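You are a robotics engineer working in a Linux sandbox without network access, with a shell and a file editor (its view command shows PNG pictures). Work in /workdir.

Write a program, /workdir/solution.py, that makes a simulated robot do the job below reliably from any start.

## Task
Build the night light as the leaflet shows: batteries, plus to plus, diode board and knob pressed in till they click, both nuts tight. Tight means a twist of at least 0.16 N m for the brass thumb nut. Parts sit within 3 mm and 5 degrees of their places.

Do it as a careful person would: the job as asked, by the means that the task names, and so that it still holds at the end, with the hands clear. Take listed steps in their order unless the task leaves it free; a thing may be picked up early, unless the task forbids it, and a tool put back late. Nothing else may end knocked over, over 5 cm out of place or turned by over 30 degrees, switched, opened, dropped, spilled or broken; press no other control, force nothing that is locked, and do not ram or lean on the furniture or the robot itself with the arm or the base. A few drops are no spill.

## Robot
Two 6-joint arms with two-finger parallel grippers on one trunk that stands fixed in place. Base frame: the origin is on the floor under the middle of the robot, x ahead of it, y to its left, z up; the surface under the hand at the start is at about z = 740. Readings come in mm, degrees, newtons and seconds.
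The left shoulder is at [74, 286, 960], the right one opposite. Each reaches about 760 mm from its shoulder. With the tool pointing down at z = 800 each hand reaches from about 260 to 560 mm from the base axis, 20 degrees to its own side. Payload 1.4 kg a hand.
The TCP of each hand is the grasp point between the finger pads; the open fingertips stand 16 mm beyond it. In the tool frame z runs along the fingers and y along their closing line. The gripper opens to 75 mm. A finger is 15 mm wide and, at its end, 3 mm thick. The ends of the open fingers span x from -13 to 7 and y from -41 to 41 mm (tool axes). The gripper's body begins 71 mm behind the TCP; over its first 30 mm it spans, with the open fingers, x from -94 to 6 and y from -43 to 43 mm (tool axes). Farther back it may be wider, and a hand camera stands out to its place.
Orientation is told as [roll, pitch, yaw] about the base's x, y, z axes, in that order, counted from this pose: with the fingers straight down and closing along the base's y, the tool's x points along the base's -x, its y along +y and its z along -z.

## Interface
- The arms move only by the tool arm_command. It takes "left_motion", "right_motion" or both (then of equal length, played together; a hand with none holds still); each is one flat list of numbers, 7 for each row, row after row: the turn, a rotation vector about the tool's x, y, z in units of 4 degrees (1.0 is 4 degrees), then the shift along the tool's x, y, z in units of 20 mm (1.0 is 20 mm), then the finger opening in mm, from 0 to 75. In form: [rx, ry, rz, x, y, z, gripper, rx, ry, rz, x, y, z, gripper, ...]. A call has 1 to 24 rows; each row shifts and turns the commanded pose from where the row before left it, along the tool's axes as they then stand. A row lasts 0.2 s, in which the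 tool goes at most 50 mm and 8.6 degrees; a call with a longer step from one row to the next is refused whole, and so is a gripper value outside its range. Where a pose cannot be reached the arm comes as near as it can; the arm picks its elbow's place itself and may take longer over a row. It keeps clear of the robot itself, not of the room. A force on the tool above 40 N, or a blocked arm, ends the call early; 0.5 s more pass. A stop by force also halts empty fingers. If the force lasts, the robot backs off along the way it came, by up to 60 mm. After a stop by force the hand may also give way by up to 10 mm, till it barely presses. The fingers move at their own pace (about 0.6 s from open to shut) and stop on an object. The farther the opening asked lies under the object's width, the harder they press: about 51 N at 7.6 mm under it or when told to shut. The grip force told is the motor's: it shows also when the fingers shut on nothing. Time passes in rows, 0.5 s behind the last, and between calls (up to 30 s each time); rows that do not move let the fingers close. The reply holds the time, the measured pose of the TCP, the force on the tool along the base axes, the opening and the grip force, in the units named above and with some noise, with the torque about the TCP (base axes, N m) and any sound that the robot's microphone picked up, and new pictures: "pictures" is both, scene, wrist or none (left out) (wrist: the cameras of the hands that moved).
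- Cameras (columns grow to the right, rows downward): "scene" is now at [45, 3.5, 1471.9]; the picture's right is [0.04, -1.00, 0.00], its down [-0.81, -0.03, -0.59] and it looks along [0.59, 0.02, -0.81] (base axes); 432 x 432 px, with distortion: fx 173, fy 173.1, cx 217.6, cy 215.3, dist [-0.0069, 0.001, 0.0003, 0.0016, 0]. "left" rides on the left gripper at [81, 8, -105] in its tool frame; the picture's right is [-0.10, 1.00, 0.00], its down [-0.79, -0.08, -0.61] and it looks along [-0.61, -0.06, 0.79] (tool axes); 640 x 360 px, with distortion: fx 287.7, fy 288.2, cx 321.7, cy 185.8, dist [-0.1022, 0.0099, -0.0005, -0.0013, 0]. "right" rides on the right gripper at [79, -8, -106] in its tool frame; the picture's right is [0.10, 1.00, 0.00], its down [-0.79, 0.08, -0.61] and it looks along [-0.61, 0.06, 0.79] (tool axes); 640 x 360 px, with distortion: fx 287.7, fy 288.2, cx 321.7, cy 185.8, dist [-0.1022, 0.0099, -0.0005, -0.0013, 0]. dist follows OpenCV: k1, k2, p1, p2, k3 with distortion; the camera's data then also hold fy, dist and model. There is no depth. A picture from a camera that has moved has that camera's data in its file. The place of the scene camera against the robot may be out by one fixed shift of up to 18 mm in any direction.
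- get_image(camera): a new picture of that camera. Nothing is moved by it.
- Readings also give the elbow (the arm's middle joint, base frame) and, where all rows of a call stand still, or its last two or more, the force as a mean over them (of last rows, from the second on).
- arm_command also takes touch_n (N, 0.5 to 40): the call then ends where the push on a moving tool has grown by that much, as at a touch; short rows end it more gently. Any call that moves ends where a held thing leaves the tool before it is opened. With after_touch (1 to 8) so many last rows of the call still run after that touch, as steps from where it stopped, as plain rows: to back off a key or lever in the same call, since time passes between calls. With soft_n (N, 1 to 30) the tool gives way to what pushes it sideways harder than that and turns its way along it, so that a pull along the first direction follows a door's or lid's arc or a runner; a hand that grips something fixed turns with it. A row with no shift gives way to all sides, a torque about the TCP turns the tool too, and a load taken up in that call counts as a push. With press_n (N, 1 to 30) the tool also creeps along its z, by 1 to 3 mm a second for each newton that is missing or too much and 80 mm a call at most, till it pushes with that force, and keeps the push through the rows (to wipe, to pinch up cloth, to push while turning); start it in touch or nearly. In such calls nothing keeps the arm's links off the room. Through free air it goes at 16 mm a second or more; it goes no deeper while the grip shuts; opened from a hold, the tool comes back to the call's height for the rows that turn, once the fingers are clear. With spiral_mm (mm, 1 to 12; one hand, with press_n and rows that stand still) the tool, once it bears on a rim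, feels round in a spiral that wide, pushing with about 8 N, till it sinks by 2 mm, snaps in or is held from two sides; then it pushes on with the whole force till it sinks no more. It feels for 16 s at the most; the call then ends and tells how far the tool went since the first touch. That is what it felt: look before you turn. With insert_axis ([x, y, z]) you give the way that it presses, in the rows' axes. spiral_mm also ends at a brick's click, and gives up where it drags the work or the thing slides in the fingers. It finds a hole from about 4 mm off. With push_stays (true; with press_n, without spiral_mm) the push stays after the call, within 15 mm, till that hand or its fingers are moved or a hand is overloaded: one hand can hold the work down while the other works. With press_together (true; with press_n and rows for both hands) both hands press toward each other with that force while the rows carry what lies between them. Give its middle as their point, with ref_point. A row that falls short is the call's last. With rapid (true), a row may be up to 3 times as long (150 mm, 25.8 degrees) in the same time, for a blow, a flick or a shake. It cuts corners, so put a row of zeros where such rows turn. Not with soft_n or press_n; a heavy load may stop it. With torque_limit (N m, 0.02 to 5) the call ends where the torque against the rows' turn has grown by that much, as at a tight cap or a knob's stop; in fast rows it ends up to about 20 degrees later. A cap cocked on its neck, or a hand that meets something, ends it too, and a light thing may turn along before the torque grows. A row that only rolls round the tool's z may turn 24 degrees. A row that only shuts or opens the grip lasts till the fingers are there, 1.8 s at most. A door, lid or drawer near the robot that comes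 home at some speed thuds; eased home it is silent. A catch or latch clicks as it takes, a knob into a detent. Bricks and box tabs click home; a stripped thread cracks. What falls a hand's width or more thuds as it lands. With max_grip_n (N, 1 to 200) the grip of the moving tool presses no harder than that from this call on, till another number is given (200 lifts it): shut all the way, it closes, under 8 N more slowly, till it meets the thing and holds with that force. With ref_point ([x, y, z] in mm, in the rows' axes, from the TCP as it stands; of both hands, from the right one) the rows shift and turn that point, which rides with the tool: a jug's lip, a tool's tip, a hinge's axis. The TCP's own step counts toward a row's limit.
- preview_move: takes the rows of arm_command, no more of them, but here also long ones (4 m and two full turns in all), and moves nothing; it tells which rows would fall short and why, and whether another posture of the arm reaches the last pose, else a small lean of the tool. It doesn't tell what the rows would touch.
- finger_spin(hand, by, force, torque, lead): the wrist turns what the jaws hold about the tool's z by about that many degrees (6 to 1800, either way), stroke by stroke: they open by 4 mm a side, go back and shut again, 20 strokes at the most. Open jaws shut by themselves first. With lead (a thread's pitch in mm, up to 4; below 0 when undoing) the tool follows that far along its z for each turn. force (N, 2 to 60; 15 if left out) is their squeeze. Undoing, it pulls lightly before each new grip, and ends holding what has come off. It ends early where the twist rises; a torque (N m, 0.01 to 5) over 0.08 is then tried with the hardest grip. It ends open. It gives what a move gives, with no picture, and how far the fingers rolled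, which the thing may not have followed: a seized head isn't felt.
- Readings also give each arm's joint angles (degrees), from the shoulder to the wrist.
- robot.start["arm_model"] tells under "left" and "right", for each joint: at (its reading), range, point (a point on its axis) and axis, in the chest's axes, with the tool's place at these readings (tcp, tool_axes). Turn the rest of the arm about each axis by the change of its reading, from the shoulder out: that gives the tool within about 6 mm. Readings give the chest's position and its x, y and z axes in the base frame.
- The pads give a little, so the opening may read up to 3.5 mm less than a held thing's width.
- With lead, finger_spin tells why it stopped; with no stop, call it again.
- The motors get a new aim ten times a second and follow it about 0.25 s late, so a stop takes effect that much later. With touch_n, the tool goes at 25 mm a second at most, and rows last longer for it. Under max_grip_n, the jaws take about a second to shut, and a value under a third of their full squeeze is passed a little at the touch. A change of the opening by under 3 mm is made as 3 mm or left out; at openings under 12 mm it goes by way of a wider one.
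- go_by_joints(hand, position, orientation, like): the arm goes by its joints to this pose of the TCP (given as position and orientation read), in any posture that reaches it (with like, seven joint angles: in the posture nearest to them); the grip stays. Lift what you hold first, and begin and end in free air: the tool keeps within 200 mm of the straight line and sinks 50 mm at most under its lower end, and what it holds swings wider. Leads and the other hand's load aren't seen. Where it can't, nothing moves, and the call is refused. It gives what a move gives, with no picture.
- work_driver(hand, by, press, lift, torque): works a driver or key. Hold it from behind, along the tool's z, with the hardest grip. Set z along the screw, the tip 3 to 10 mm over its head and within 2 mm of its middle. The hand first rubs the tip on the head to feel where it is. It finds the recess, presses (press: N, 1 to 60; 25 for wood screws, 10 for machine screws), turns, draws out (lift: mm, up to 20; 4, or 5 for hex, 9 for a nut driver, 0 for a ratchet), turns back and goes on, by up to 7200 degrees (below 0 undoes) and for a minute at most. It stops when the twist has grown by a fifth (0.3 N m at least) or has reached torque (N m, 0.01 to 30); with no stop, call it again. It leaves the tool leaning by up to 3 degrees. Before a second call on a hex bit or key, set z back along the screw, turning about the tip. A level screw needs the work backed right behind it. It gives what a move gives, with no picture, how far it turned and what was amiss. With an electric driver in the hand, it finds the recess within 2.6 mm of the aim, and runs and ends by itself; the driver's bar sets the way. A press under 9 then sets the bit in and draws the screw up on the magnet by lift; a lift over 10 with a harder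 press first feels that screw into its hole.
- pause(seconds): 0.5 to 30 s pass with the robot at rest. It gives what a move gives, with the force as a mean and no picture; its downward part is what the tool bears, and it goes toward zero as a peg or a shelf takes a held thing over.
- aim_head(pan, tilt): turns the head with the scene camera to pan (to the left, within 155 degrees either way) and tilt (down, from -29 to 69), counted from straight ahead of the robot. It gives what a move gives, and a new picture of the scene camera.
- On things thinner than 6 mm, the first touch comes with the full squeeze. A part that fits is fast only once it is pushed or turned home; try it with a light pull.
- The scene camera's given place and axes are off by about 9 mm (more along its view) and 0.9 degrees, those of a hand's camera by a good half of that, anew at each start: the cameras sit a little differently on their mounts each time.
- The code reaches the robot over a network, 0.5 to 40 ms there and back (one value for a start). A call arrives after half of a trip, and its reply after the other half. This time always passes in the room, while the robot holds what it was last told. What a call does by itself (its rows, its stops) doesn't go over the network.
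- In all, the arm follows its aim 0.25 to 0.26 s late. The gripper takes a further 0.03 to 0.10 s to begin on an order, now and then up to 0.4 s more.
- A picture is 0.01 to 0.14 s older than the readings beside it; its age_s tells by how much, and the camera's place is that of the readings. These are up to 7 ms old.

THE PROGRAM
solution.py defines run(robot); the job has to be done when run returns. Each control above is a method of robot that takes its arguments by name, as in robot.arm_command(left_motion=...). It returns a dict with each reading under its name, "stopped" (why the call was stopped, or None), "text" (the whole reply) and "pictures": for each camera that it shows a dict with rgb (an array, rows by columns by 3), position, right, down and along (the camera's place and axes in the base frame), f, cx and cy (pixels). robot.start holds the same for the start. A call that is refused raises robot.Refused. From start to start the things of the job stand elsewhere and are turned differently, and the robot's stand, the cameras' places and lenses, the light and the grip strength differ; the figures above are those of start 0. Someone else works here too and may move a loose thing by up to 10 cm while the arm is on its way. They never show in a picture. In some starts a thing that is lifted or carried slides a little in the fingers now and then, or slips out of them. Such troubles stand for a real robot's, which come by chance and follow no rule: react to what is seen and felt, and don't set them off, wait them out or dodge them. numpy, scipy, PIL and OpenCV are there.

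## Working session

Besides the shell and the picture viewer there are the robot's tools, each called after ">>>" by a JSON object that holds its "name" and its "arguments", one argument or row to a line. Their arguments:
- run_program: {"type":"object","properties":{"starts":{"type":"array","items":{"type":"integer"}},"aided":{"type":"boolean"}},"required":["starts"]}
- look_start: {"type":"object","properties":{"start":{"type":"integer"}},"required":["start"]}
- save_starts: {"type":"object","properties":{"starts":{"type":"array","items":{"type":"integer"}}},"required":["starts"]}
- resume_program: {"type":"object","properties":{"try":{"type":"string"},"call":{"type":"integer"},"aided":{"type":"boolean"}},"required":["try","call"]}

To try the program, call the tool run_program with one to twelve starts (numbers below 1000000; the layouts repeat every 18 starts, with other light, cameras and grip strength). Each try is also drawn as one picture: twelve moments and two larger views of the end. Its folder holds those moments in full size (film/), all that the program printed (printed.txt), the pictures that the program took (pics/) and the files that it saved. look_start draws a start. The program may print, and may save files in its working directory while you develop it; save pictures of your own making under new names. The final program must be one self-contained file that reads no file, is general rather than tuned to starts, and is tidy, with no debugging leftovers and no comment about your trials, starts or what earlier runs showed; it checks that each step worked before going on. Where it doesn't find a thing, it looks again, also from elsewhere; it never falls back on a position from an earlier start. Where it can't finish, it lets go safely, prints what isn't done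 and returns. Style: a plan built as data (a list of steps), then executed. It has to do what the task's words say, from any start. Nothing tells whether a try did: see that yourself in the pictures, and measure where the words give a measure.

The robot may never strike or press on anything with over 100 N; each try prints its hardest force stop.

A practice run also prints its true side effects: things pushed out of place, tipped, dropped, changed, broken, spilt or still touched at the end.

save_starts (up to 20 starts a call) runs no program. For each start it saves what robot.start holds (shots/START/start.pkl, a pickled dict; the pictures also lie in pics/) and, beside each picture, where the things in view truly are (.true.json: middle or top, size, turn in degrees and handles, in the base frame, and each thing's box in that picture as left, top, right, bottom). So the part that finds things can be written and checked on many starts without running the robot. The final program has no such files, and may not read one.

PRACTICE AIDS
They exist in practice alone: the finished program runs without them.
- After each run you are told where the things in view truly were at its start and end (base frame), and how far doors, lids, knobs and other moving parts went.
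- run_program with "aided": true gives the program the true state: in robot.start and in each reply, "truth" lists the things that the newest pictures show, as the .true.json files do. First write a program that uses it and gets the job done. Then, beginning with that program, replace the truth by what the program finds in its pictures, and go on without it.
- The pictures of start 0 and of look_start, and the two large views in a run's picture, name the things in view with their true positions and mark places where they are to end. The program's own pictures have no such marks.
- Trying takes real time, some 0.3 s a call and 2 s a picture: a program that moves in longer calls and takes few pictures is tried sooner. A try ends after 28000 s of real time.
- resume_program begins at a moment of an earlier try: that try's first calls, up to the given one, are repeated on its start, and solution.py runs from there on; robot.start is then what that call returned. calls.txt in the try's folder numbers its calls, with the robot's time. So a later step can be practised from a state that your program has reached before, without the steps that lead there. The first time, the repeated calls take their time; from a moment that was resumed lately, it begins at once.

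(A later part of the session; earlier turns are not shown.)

View /workdir/view/a.png

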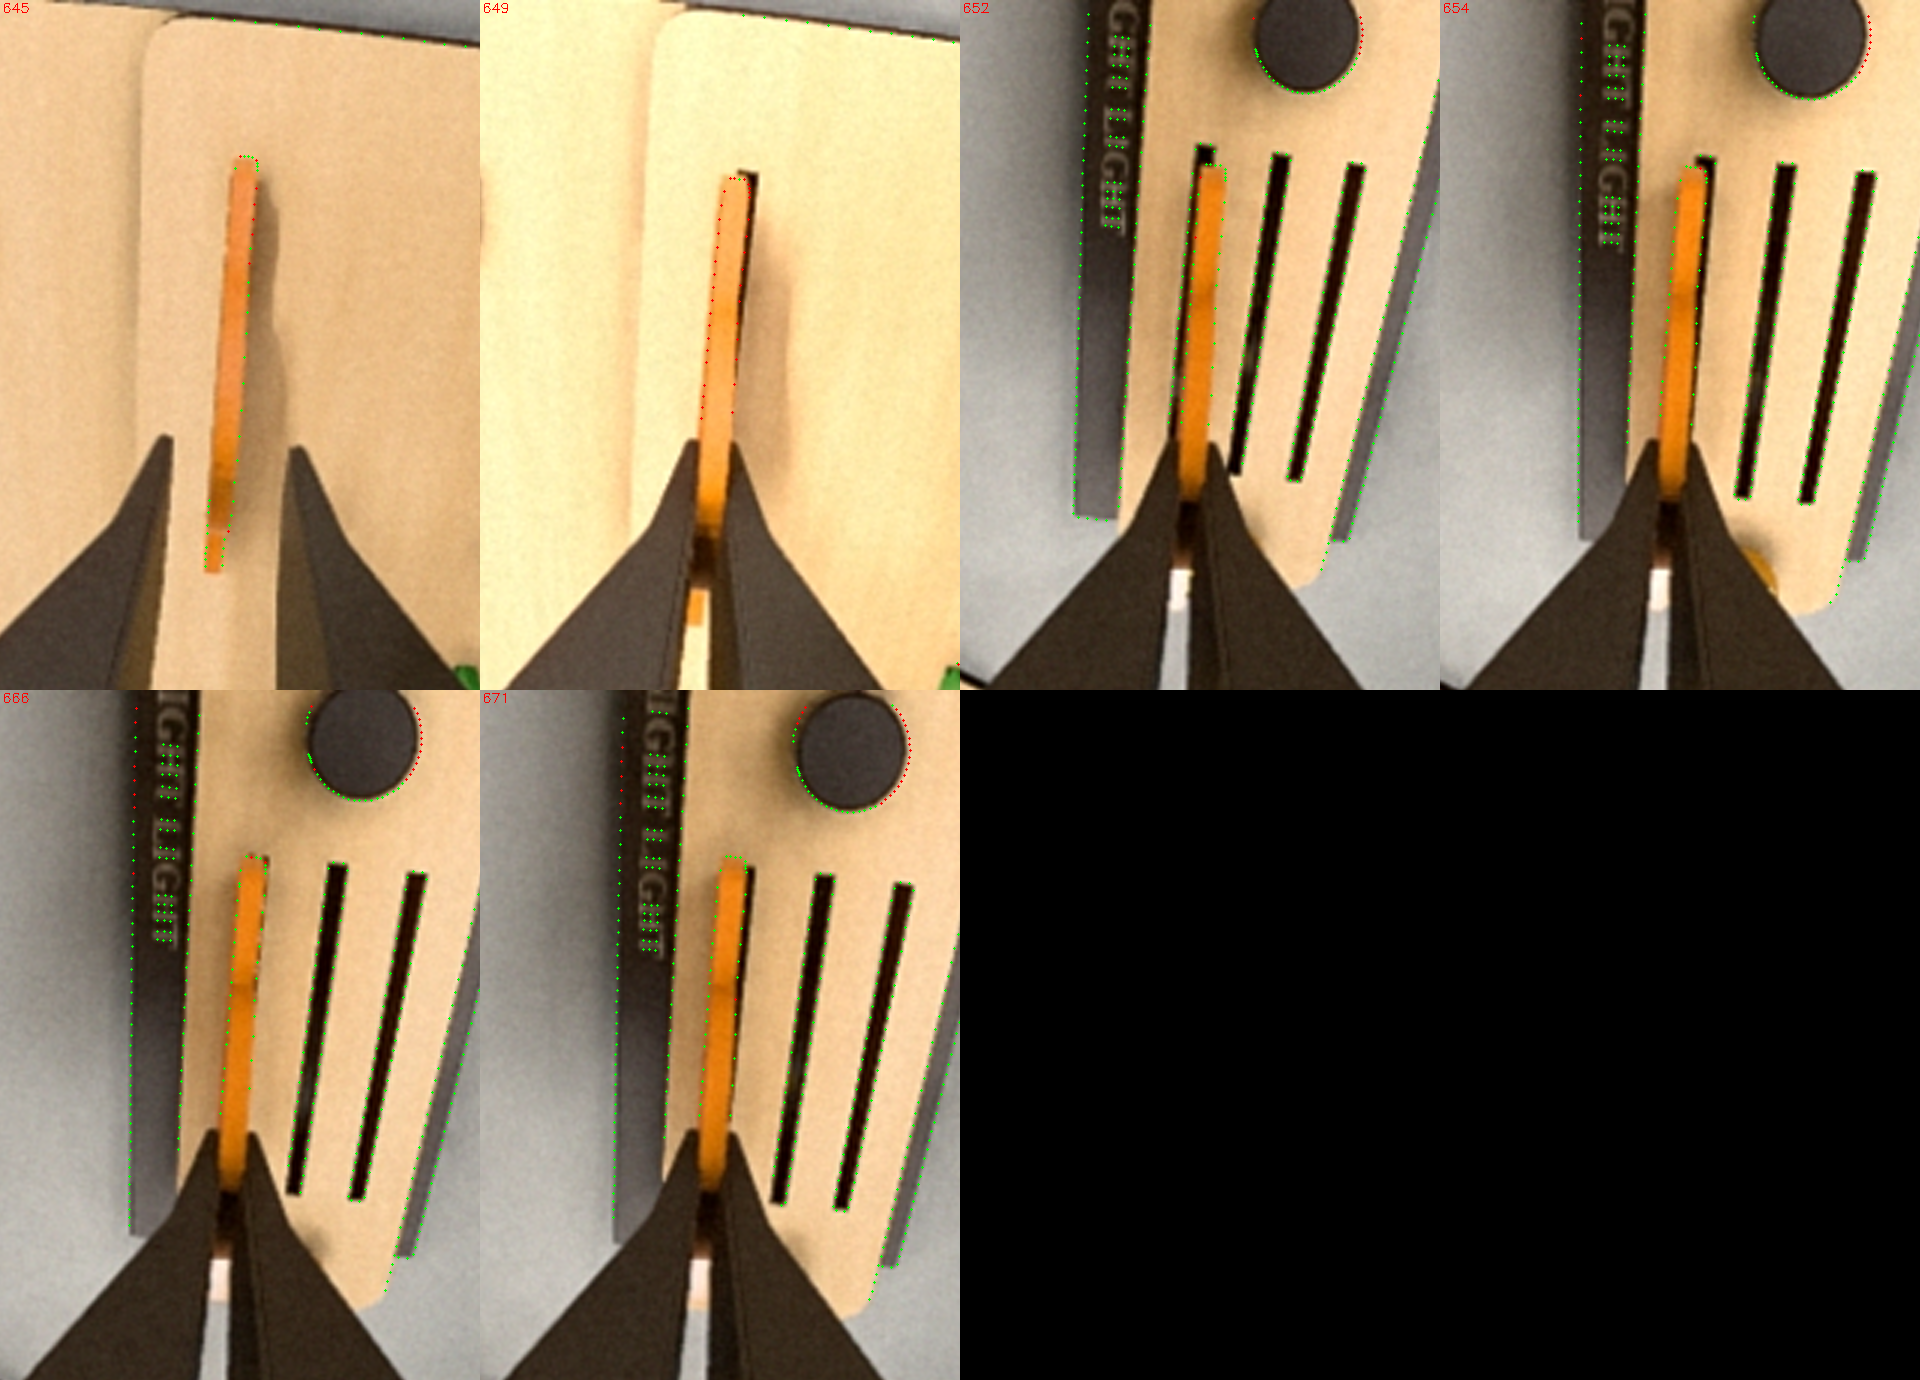

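```bash
cd /workdir; ls; wc -l src/*.py
```

```text
__pycache__
fits
pics
runs
shots
solution.py
src
start0
tools
view
   206 src/m1_geometry.py
   144 src/m2_shapes.py
   145 src/m3_parts.py
   445 src/m4_belief.py
   143 src/m5_arm.py
   311 src/m6_planner.py
   227 src/m7_search.py
   321 src/m8_job.py
   434 src/m9_plan.py
    68 src/z_debug.py
  2444 total
```

```bash
cd /workdir; cat src/m1_geometry.py src/m2_shapes.py src/m3_parts.py
```

```text
"""Builds the night light kit with two soft arms and their wrist cameras.

Lengths are in millimetres, angles in degrees, forces in newtons. Poses are 4x4
matrices, twists are [shift, turn]. One Kalman filter holds the errors of both
arms and cameras and the poses of all things; it is fed by fitting edge models
to the pictures. The job itself is the list PLAN at the end of the file.
"""
import contextlib
import functools
import itertools
from typing import Callable, NamedTuple

import cv2
import numpy as np
from scipy.optimize import linprog

RAD = np.pi / 180
TABLE_Z = 740.0
UP = np.array([0.0, 0.0, 1.0])


class Trouble(Exception):
    """A step did not work out; lost is a thing that has to be looked for anew."""

    def __init__(self, message, lost=None):
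        super().__init__(message)
        self.lost = lost


# ---------------------------------------------------------------- geometry

def pose(shift=(0, 0, 0), turn=(0, 0, 0)):
    T = np.eye(4)
    T[:3, :3] = cv2.Rodrigues(np.asarray(turn, float) * RAD)[0]
    T[:3, 3] = shift
    return T


def rx(angle):
    return pose(turn=(angle, 0, 0))


def ry(angle):
    return pose(turn=(0, angle, 0))


def rz(angle):
    return pose(turn=(0, 0, angle))


def at(x=0.0, y=0.0, z=0.0, yaw=0.0):
    return pose((x, y, z), (0, 0, yaw))


def from_twist(twist):
    return pose(twist[:3], twist[3:6])


def to_twist(T):
    return np.r_[T[:3, 3], cv2.Rodrigues(np.ascontiguousarray(T[:3, :3]))[0].ravel() / RAD]


def inverse(T):
    out = np.eye(4)
    out[:3, :3] = T[:3, :3].T
    out[:3, 3] = -T[:3, :3].T @ T[:3, 3]
    return out


def moved(T, points):
    return np.asarray(points, float) @ T[:3, :3].T + T[:3, 3]


def shifted(T, shift):
    out = T.copy()
    out[..., :3, 3] += shift
    return out


def adjoint(T):
    """Carries a twist from the frame T into the frame that T is given in."""
    out = np.zeros((6, 6))
    out[:3, :3] = out[3:, 3:] = T[:3, :3]
    out[:3, 3:] = RAD * np.cross(T[:3, 3], T[:3, :3].T).T
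    return out


def yaw_of(T):
    return np.arctan2(T[1, 0], T[0, 0]) / RAD


def tilt_of(T):
    return np.arccos(np.clip(T[2, 2], -1, 1)) / RAD


def wrapped(angle):
    return (angle + 180) % 360 - 180


def unit(v):
    v = np.asarray(v, float)
    return v / (np.linalg.norm(v, axis=-1, keepdims=True) + 1e-12)


# -------------------------------------------------------------- kinematics

DOWN = ry(180)
WRIST_TO_TCP = np.array([44.0, 0.0, 166.3])
FLANGE_TO_TOOL = DOWN @ pose(WRIST_TO_TCP)
UPPER_ARM, FOREARM, FOREARM_BEND, WRIST_LINK = 264.0, np.hypot(245, 60), np.arctan2(60, 245), 74.0
JOINT_LOW = np.array([-140.0, -22, 20, -86, 10, -116])
JOINT_HIGH = np.array([160.0, 112, 168, 86, 170, 116])
STAND_FRONT, STAND_TOP = 167.0, 866.0
HAND_CORNERS = np.array([(x, way * y, z) for way in (1, -1) for x, y, z in (
    (7, 45, 16), (7, 52, -45), (-15, 45, 0), (-35, 48, -20), (-55, 52, -35), (-75, 52, -44), (-98, 52, -48),
    (66, 22, -88), (96, 22, -88), (96, 22, -122))], float)
STIFFNESS = np.array([80.0, 80, 80, 10, 10, 10]) * RAD


def shoulder(sign):
    return np.array([60.0, 300.0 * sign, 960.0])


def read_pose(reply, side):
    roll, pitch, yaw = reply[side + "_orientation"]
    return pose(reply[side + "_position"]) @ rz(yaw) @ ry(pitch) @ rx(roll) @ DOWN


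def pose_reading(T):
    """The position and the orientation that a tool pose reads as."""
    R = T @ DOWN
    angles = np.array([np.arctan2(R[2, 1], R[2, 2]), -np.arcsin(R[2, 0]), np.arctan2(R[1, 0], R[0, 0])]) / RAD
    return {"position": T[:3, 3].tolist(), "orientation": angles.tolist()}


def hinge(shift, axis, angle):
    """Poses that shift and then turn about a coordinate axis, for angles of any shape."""
    T = np.zeros(np.shape(angle) + (4, 4)) + np.eye(4)
    i, j = (axis + 1) % 3, (axis + 2) % 3
    T[..., i, i] = T[..., j, j] = np.cos(angle * RAD)
    T[..., j, i], T[..., i, j], T[..., :3, 3] = np.sin(angle * RAD), -np.sin(angle * RAD), shift
    return T


def chain(sign, q):
    """The tool's pose, and a point and the axis of each joint, for joint angles of any leading shape."""
    links = ((shoulder(sign), 2, -sign, 0), ((20, 0, 0), 1, 1, 0), ((0, 0, UPPER_ARM), 1, 1, 90),
             ((245, 0, 60), 1, 1, 90), ((0, 0, -WRIST_LINK), 0, sign, 90), ((0, 0, 0), 2, sign, 0))
    T, points, axes = np.eye(4), [], []
    for angle, (shift, axis, way, zero) in zip(np.moveaxis(q, -1, 0), links):
        T = T @ hinge(shift, axis, way * (angle - zero))
        points.append(T[..., :3, 3])
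        axes.append(way * T[..., :3, axis])
    return T @ FLANGE_TO_TOOL, np.stack(points, -2), np.stack(axes, -2)


def joints_for(sign, T):
    """Joint angles for tool poses of any leading shape; NaN where out of reach."""
    R = T[..., :3, :3]
    w = T[..., :3, 3] - R @ WRIST_TO_TCP - shoulder(sign)
    swing = np.arctan2(w[..., 1], w[..., 0])
    c, s = np.cos(swing)[..., None], np.sin(swing)[..., None]
    M = R @ DOWN[:3, :3]
    ahead, across = c * M[..., 0, :] + s * M[..., 1, :], c * M[..., 1, :] - s * M[..., 0, :]
    pitch = np.arctan2(ahead[..., 2], M[..., 2, 2])
    lean = np.arcsin(np.clip(-across[..., 2], -1, 1))
    roll = np.arctan2(across[..., 0], across[..., 1])
    out = np.hypot(w[..., 0], w[..., 1]) + WRIST_LINK * np.sin(pitch) - 20
    up = w[..., 2] + WRIST_LINK * np.cos(pitch)
    cosine = (out ** 2 + up ** 2 - UPPER_ARM ** 2 - FOREARM ** 2) / (2 * UPPER_ARM * FOREARM)
    bend = np.where(abs(cosine) < 1, np.arccos(np.clip(cosine, -1, 1)), np.nan)
    q2 = np.arctan2(out, up) - np.arctan2(FOREARM * np.sin(bend), UPPER_ARM + FOREARM * np.cos(bend))
    q3 = bend + FOREARM_BEND
    return np.stack([-sign * swing, q2, q3, pitch + np.pi - q2 - q3,
                     np.pi / 2 + sign * lean, sign * roll], -1) / RAD


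def read_motors(reply, side, sign):
    """The joint angles that agree best with both the rounded angles and the rounded pose of a reply."""
    q = np.delete(reply[side + "_joint angles"], 2)
    (tool, points, axes), T = chain(sign, q), read_pose(reply, side)
    J = np.c_[RAD * np.cross(axes, tool[:3, 3] - points), axes]
    miss = np.r_[(T - tool)[:3, 3], to_twist(T @ inverse(tool))[3:]]
    return q + np.linalg.solve(J @ J.T + np.eye(6), J @ miss)


def joint_room(q):
    """Degrees left to the nearest joint limit."""
    return np.nan_to_num(np.minimum(q - JOINT_LOW, JOINT_HIGH - q), nan=-99).min(-1)


def stand_gap(sign, q, sink=0.0):
    """How far the hand stays from the robot's own stand, even if it is sent lower by sink."""
    tool = chain(sign, q)[0]
    corners = HAND_CORNERS @ np.swapaxes(tool[..., :3, :3], -1, -2) + tool[..., None, :3, 3]
    return np.maximum(corners[..., 0] - STAND_FRONT, corners[..., 2] - sink - STAND_TOP).min(-1)


def weight_torques(sign, q):
    """Roughly the torques (N m) that the arm's own weight puts on joints 2 to 5."""
    tool, points, axes = chain(sign, q)
    masses = ((1.0, moved(tool, (-44, 0, -110)), 5), (0.8, points[3], 3), (1.2, points[2], 2))
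    out = np.zeros(6)
    for mass, centre, last in masses:
        out[:last] += (axes * np.cross(centre - points, (0, 0, -9.8e-3 * mass))).sum(1)[:last]
    return out[1:5]


# ------------------------------------------------------------- edge models
# A shape gives the edges that show from an eye point, one row for each sample:
# position, tangent, outward direction, and the colour in which the inside is
# richer than the outside.

DARK, LIGHT, GREY = (-1, -1, -1), (1, 1, 1), (-1, -0.3, 0.3)
WHITE, WOOD, WALNUT = (0, 0.3, 1), (1, 1, 0.5), (1, 0.2, -0.6)
YELLOW, BRASS, ORANGE = (0.6, 0.5, -1), (0.25, 0.1, -1), (0.6, -0.1, -1)
BLUE, GREEN, RUSSET = (-1, -0.4, 0.8), (-1, 0.5, -0.6), (0.8, -1, -0.3)


def rounded(half_x, half_y, radius=0.0, centre=(0, 0), step=3.0):
    """Points and outward normals along a rectangle with round corners."""
    points, normals = [], []
    for normal, reach, half in (((1, 0), half_x, half_y), ((0, 1), half_y, half_x),
                                ((-1, 0), half_x, half_y), ((0, -1), half_y, half_x)):
        normal, along = np.array(normal, float), np.array([-normal[1], normal[0]], float)
        count = int(round(2 * (half - radius) / step))
        for s in (np.arange(count) + 0.5) / max(count, 1) * 2 - 1:
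            points.append(normal * reach + along * s * (half - radius))
            normals.append(normal)
        count = max(3, int(round(radius * np.pi / 2 / step))) if radius else 0
        for angle in (np.arange(count) + 0.5) / max(count, 1) * np.pi / 2:
            out = normal * np.cos(angle) + along * np.sin(angle)
            points.append(normal * (reach - radius) + along * (half - radius) + out * radius)
            normals.append(out)
    return np.array(points) + centre, np.array(normals)


def circle(radius, centre=(0, 0), step=2.0):
    return rounded(radius, radius, radius, centre, step)


def polygon(corners, step=3.0):
    """Points and outward normals along an open, counter-clockwise chain of corners."""
    points, normals = [], []
    for a, b in zip(np.array(corners[:-1], float), np.array(corners[1:], float)):
        count = max(1, int(np.linalg.norm(b - a) / step))
        for s in (np.arange(count) + 1) / (count + 1):
            points.append(a + (b - a) * s)
            normals.append(unit([b[1] - a[1], a[0] - b[0]]))
    return np.array(points), np.array(normals)


def stroke(half_x, half_y, centre, count=3):
    """Points and outward normals on the two sides of a stroke along y."""
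    points = [(way * half_x, y) for way in (1, -1) for y in np.linspace(-half_y, half_y, count)]
    return np.array(points) + centre, np.sign(points) * (1, 0)


def inward(outline):
    return outline[0], -outline[1]


def flat_edges(outline, z, colour):
    points, normals = outline
    zero = np.zeros(len(points))
    return np.c_[points, zero + z, -normals[:, 1], normals[:, 0], zero, normals, zero,
                 np.tile(unit(colour), (len(points), 1))]


def mark(outline, z, colour):
    """An outline that shows whole on a top face."""
    edges = flat_edges(outline, z, colour)
    return lambda eye: edges


def prism(outline, bottom, top, colour, top_colour=None):
    """The silhouette of an upright wall."""
    low, high = flat_edges(outline, bottom, colour), flat_edges(outline, top, top_colour or colour)

    def seen(eye):
        facing = (unit(eye - high[:, :3]) * high[:, 6:9]).sum(1)
        near, far = (low, high) if eye[2] > (bottom + top) / 2 else (high, low)
        return np.r_[near[facing > 0.06], far[facing < 0]]
    return seen


def brink(outline, z, colour, least=0.1):
    """The upper edge of a wall, where that wall shows."""
    edges = flat_edges(outline, z, colour)
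    return lambda eye: edges[(unit(eye - edges[:, :3]) * edges[:, 6:9]).sum(1) > least]


def rod(start, end, radius, colour, step=2.0):
    """The two side lines of a cylinder."""
    start, end = np.array(start, float), np.array(end, float)
    axis, count = unit(end - start), max(2, int(np.linalg.norm(end - start) / step))
    spine = start + (end - start) * ((np.arange(count) + 0.5) / count)[:, None]

    def seen(eye):
        toward = eye - start - axis * ((eye - start) @ axis)
        sine = radius / max(np.linalg.norm(toward), radius * 1.01)
        sides = [unit(toward) * sine + np.cross(axis, unit(toward)) * way * np.sqrt(1 - sine ** 2)
                 for way in (1, -1)]
        return np.concatenate([np.c_[spine + out * radius, np.tile(np.r_[axis, out, unit(colour)], (count, 1))]
                               for out in sides])
    return seen


def turned(T, shape):
    """A shape that is given in the frame T."""
    back = inverse(T)

    def seen(eye):
        e = shape(moved(back, eye))
        return np.c_[moved(T, e[:, :3]), e[:, 3:6] @ T[:3, :3].T, e[:, 6:9] @ T[:3, :3].T, e[:, 9:]]
    return seen


def box(x, y, z):
    return np.array([x, y, z], float).T


# The outer front edge and the inner back edge of a finger, from its tip on:
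# tool x, distance from the pad's plane, tool z.
FINGER_FRONT = np.array([(6.7, 2.8, 15.8), (7.0, 7.4, -11.4), (8.6, 16.0, -36.5)])
FINGER_BACK = np.array([(-3.9, 0.2, 16.6), (-17.7, 0.2, 1.1), (-46.8, 2.0, -32.0)])


def finger_edges(opening):
    rows = []
    for way in (1, -1):
        def place(p):
            return np.array([p[0], way * (p[1] + opening / 2), p[2]])
        tip = [FINGER_FRONT[0] * (1, 0.35, 1), FINGER_FRONT[0] * (1, 0.65, 1)]
        lines = [(tip, (0, 0, 1), 3), (FINGER_FRONT[0:2], (0, way, 0), 12), (FINGER_FRONT[1:3], (0, way, 0), 16)]
        if opening > 28:
            lines += [(FINGER_BACK[0:2], (0, -way, 0), 12), (FINGER_BACK[1:3], (0, -way, 0), 12)]
        for (a, b), out, count in lines:
            a, b = place(a), place(b)
            rows += [np.r_[a + (b - a) * s, unit(b - a), out, unit(DARK)] for s in np.linspace(0.12, 0.88, count)]
    return np.array(rows)


def finger_corners(opening, way):
    """Corners of the two convex pieces of a finger."""
    inner = FINGER_FRONT * (1, 0, 1)
    root = [(7, 30, -52), (7, 0, -52), (-90, 0, -48), (-90, 25, -48)]
    pieces = (np.r_[FINGER_FRONT[:2], inner[:2], FINGER_BACK[:2]],
              np.r_[FINGER_FRONT[1:], inner[1:], FINGER_BACK[1:], root])
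    return [(piece + (0, opening / 2, 0)) * (1, way, 1) for piece in pieces]


# ------------------------------------------------------------------- parts
# Every part has its origin in the middle of its underside, with x along its
# length; a battery has it in its centre, with x toward the plus end.

FEET, BASE_WEIGHT = 3.0, 7.0
SLATE_TOP, DECK, LAYER = 7.75, 14.55, 10.0
POST_X, POST_TOP, SHAFT_X, SHAFT_TOP = 104.0, 52.0, -24.0, 55.0
SLOT_X, SLOT_PITCH = 40.0, 16.0
CLIP_X, CLIP_Y, CLIP_FLOOR = -62.0, 11.5, 18.2
RAIL_TOP = 16.0
PLATE, WINDOW = rounded(117, 29, 10.3), inward(rounded(92, 23.1))


class Kind:
    """What one sort of thing looks like, the boxes that it fills, and the axis about which it is round.

    If it is boxy, the boxes also tell which of its own edges it hides.
    """

    def __init__(self, name, shapes, solids, spins=None, boxy=True):
        self.name, self.shapes, self.solids, self.spins = name, shapes, np.array(solids), spins
        self.boxy = boxy and spins is None
        self.low, self.high = self.solids[:, 0].min(0), self.solids[:, 1].max(0)
        self.corners = np.array(list(itertools.product(*zip(self.low, self.high))))

    def edges(self, eye):
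        return np.concatenate([shape(eye) for shape in self.shapes])


def post_holes():
    return [mark(circle(3.05, (x, 0), 1.5), LAYER, DARK) for x in (-POST_X, POST_X)]


def slots(z):
    return [mark(rounded(40, 1.95, 0, (SLOT_X, y), 2.5), z, DARK) for y in (-SLOT_PITCH, 0, SLOT_PITCH)]


def ring_solids(bottom, top):
    return ([box((-92, 92), ys, (bottom, top)) for ys in ((-29, -23), (23, 29))]
            + [box(xs, (-29, 29), (bottom, top)) for xs in ((-117, -92), (92, 117))])


def base_kind(layers):
    """The base with so many of its three layers on it."""
    top = DECK + layers * LAYER
    shapes = [prism(rounded(125, 45), -0.4, SLATE_TOP, DARK)]
    shapes += [mark(stroke(1.1, 1.6, (x, -37)), 8.5, LIGHT) for x in (-24, -13, -9, -4.1, 3.1, 9.5, 20.6, 24.6, 29.5)]
    shapes += [[mark(PLATE, top, WALNUT)],
               [mark(PLATE, top, WALNUT), brink(WINDOW, top, LIGHT)],
               [prism(rim, top - LAYER, top, WHITE) for rim in (PLATE, WINDOW)],
               [mark(PLATE, top, WOOD), *slots(top), brink(PLATE, top - LAYER, DARK, 0.3), brink(PLATE, top - 2 * LAYER, LIGHT, 0.3)]][layers]
    solids = [box((-125, 125), (-45, 45), (-FEET, SLATE_TOP)), box((-28, -20), (-4, 4), (DECK, SHAFT_TOP)),
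              box((-117, 117), (-29, 29), (SLATE_TOP, top if layers == 3 else DECK))]
    solids += [box((x - 3, x + 3), (-3, 3), (DECK, POST_TOP)) for x in (-POST_X, POST_X)]
    if layers < 3:
        shapes += [prism(rounded(6.5, 6.5, 0, (SHAFT_X - 0.4, 0), 2), DECK, 27.2, GREEN)]
        solids += [box((-31, -17), (-7, 7), (DECK, 27))]
        solids += [box((x - 1, x + 1), (y - 5, y + 5), (DECK, 28.5)) for x in (-89, -35) for y in (-CLIP_Y, CLIP_Y)]
        solids += [box((-66, -58), (y - 2, y + 2), (DECK, 30)) for y in (-20.5, -2.2, 2.2, 20.5)]
        solids += ring_solids(DECK, top) if layers else []
    for y in () if layers else (-CLIP_Y, CLIP_Y):
        shapes += [mark(rounded(3.9, 1.3, 0, (-79, y), 2), DECK, LIGHT), mark(stroke(1.2, 2.5, (-45, y + 0.6), 2), DECK, LIGHT),
                   mark(stroke(3.5, 0.3, (-45, y + 0.6), 2), DECK, LIGHT), prism(stroke(8, 5, (CLIP_X, y), 5), DECK, CLIP_FLOOR, GREY)]
    return Kind("base", shapes, solids)


def frame_kind(name, wall, face=None):
    shapes = [prism(rim, 0, LAYER, wall, face) for rim in (PLATE, WINDOW)] + [brink(rim, LAYER, LIGHT) for rim in (PLATE, WINDOW) if face]
    return Kind(name, shapes + post_holes(), ring_solids(0, LAYER))


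def top_kind():
    shapes = [mark(PLATE, LAYER, WOOD), mark(circle(4.3, (SHAFT_X, 0), 1.5), LAYER, DARK)]
    return Kind("top plate", shapes + slots(LAYER) + post_holes(), [box((-117, 117), (-29, 29), (0, LAYER))])


def diode_kind():
    lamps = [mark(rounded(2.2, 2.2, 0, (x, y), 4), 10.6, YELLOW) for x in (-32, -16, 0, 16, 32) for y in (-16, 0, 16)]
    return Kind("diode board", lamps + [mark(rounded(48, 21, 3.5), 10, WHITE)], [box((-48, 48), (-21, 21), (0, 10))])


def battery_kind():
    lying = ry(90)

    def rim(x, colour, way, on_skyline):
        """The arc of the mantle at x, with the colour on its side against the way."""
        ring = flat_edges(circle(7, step=1.5), 0, colour)
        radial = ring[:, 6:9] @ lying[:3, :3].T
        edges = np.c_[radial * 6.75 + (x, 0, 0), np.cross((1, 0, 0), radial), np.tile((way, 0, 0), (len(ring), 1)), ring[:, 9:]]

        def seen(eye):
            facing = (unit(eye - edges[:, :3]) * radial).sum(1)
            if on_skyline and (eye[0] - x) * way > 0:
                return np.c_[edges[:, :6], radial, edges[:, 9:]][facing < -0.35]
            return edges[facing > 0.35]
        return seen
    shapes = [rod((-24, 0, 0), (8, 0, 0), 6.85, BLUE), rod((11, 0, 0), (23, 0, 0), 7.2, WHITE),
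              rim(-25, BLUE, -1, True), rim(9.7, BLUE, 1, False), rim(23.8, WHITE, 1, True)]
    return Kind("battery", shapes, [box((-25, 25), (-7, 7), (-7, 7))], spins=0)


def round_kind(name, radius, bottom, top, colour):
    shapes = [prism(circle(radius, step=1.0), bottom, top, colour), rod((0, 0, bottom + 1), (0, 0, top - 1), radius + 0.1, colour)]
    return Kind(name, shapes, [box((-radius, radius), (-radius, radius), (0, 14))], spins=2)


def pane_kind(name, colour, half_outline):
    """A pane stands in its x-z plane; the outline runs up its +x side from the shoulder."""
    corners = [(0, 0), (39, 0), (39, 18), *half_outline]
    faces = turned(rx(90), prism(polygon(corners + [(-x, z) for x, z in corners[-2::-1]]), -2, 2, colour))
    ends, rim = flat_edges(stroke(46, 1.2, (0, 0), 4), 18, colour), polygon(half_outline, 1)[0]

    def seen(eye):
        edges = np.r_[faces(eye), ends]
        x, y, z = (edges[:, :3] + np.multiply.outer(np.arange(-89, 90, 2), unit(eye - edges[:, :3]))).T
        top = np.interp(abs(x), *np.transpose(half_outline[:0:-1]), right=0)
        return edges[~((abs(y) < 1.9) & (z < top - 0.5) & (z > np.where(abs(x) < 38.5, 0.5, 18.5))).any(1)]
    levels = np.r_[18, np.linspace(half_outline[1][1], half_outline[-1][1], 7)]
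    slabs = [(rim[rim[:, 1] > low + 2, 0].max(), (low, high)) for low, high in itertools.pairwise(levels)]
    return Kind(name, [seen], [box((-half, half), (-2, 2), zs) for half, zs in [(39, (0, 18)), *slabs]], boxy=False)


STAGES = [base_kind(layers) for layers in range(4)]
BASE, TOP, DIODE, BATTERY = STAGES[0], top_kind(), diode_kind(), battery_kind()
WALNUT_FRAME = frame_kind("walnut frame", DARK, RUSSET)
WHITE_FRAME = frame_kind("white frame", WHITE)
LAYERS = [WALNUT_FRAME, WHITE_FRAME, TOP]
NUT = round_kind("nut", 11.55, 3.7, 13.4, BRASS)
KNOB = round_kind("knob", 9.65, -0.6, 13.1, DARK)
SUN = [(27 * np.cos(a * RAD), 32 + 27 * np.sin(a * RAD)) for a in range(0, 91, 10)]
ORANGE_PANE = pane_kind("orange pane", ORANGE, [(46, 18), (46, 31)] + SUN)
GREEN_PANE = pane_kind("green pane", GREEN, [(46, 18), (46, 46.5), (33, 78), (21, 52), (0, 94)])
BLUE_PANE = pane_kind("blue pane", BLUE, [(46, 18), (46, 82), (32, 104), (22, 94), (0, 128)])
PANES = [ORANGE_PANE, GREEN_PANE, BLUE_PANE]
PANE_BOARD = Kind("pane board",
                  [mark(polygon([(-135, -8), (-135, -122)], 4), 6, WALNUT), mark(polygon([(-127, -130), (127, -130)], 4), 6, WALNUT),
                   mark(polygon([(135, -122), (135, -8)], 4), 6, WALNUT), mark(polygon([(135, 8), (135, 122)], 4), 20, WALNUT),
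                   mark(polygon([(127, 130), (-127, 130)], 4), 20, WALNUT), mark(polygon([(-135, 122), (-135, 8)], 4), 20, WALNUT),
                   brink(polygon([(-127, 0), (127, 0)], 4), 20, LIGHT)],
                  [box((-135, 135), (-130, 130), (0, 6)), box((-135, 135), (0, 130), (0, 20))]
                  + [box((-99, -79), (y - 1.5, y + 1.5), (0, 10)) for y in (-40, -60, -90, -110)])
FRAME_BOARD = Kind("frame board", [mark(rounded(135, 130, 8, step=4), 6, WALNUT)],
                   [box((-135, 135), (-130, 130), (0, 6))] + [box((x - 5, x + 5), (-126, 126), (0, RAIL_TOP)) for x in (-96, 96)])
```

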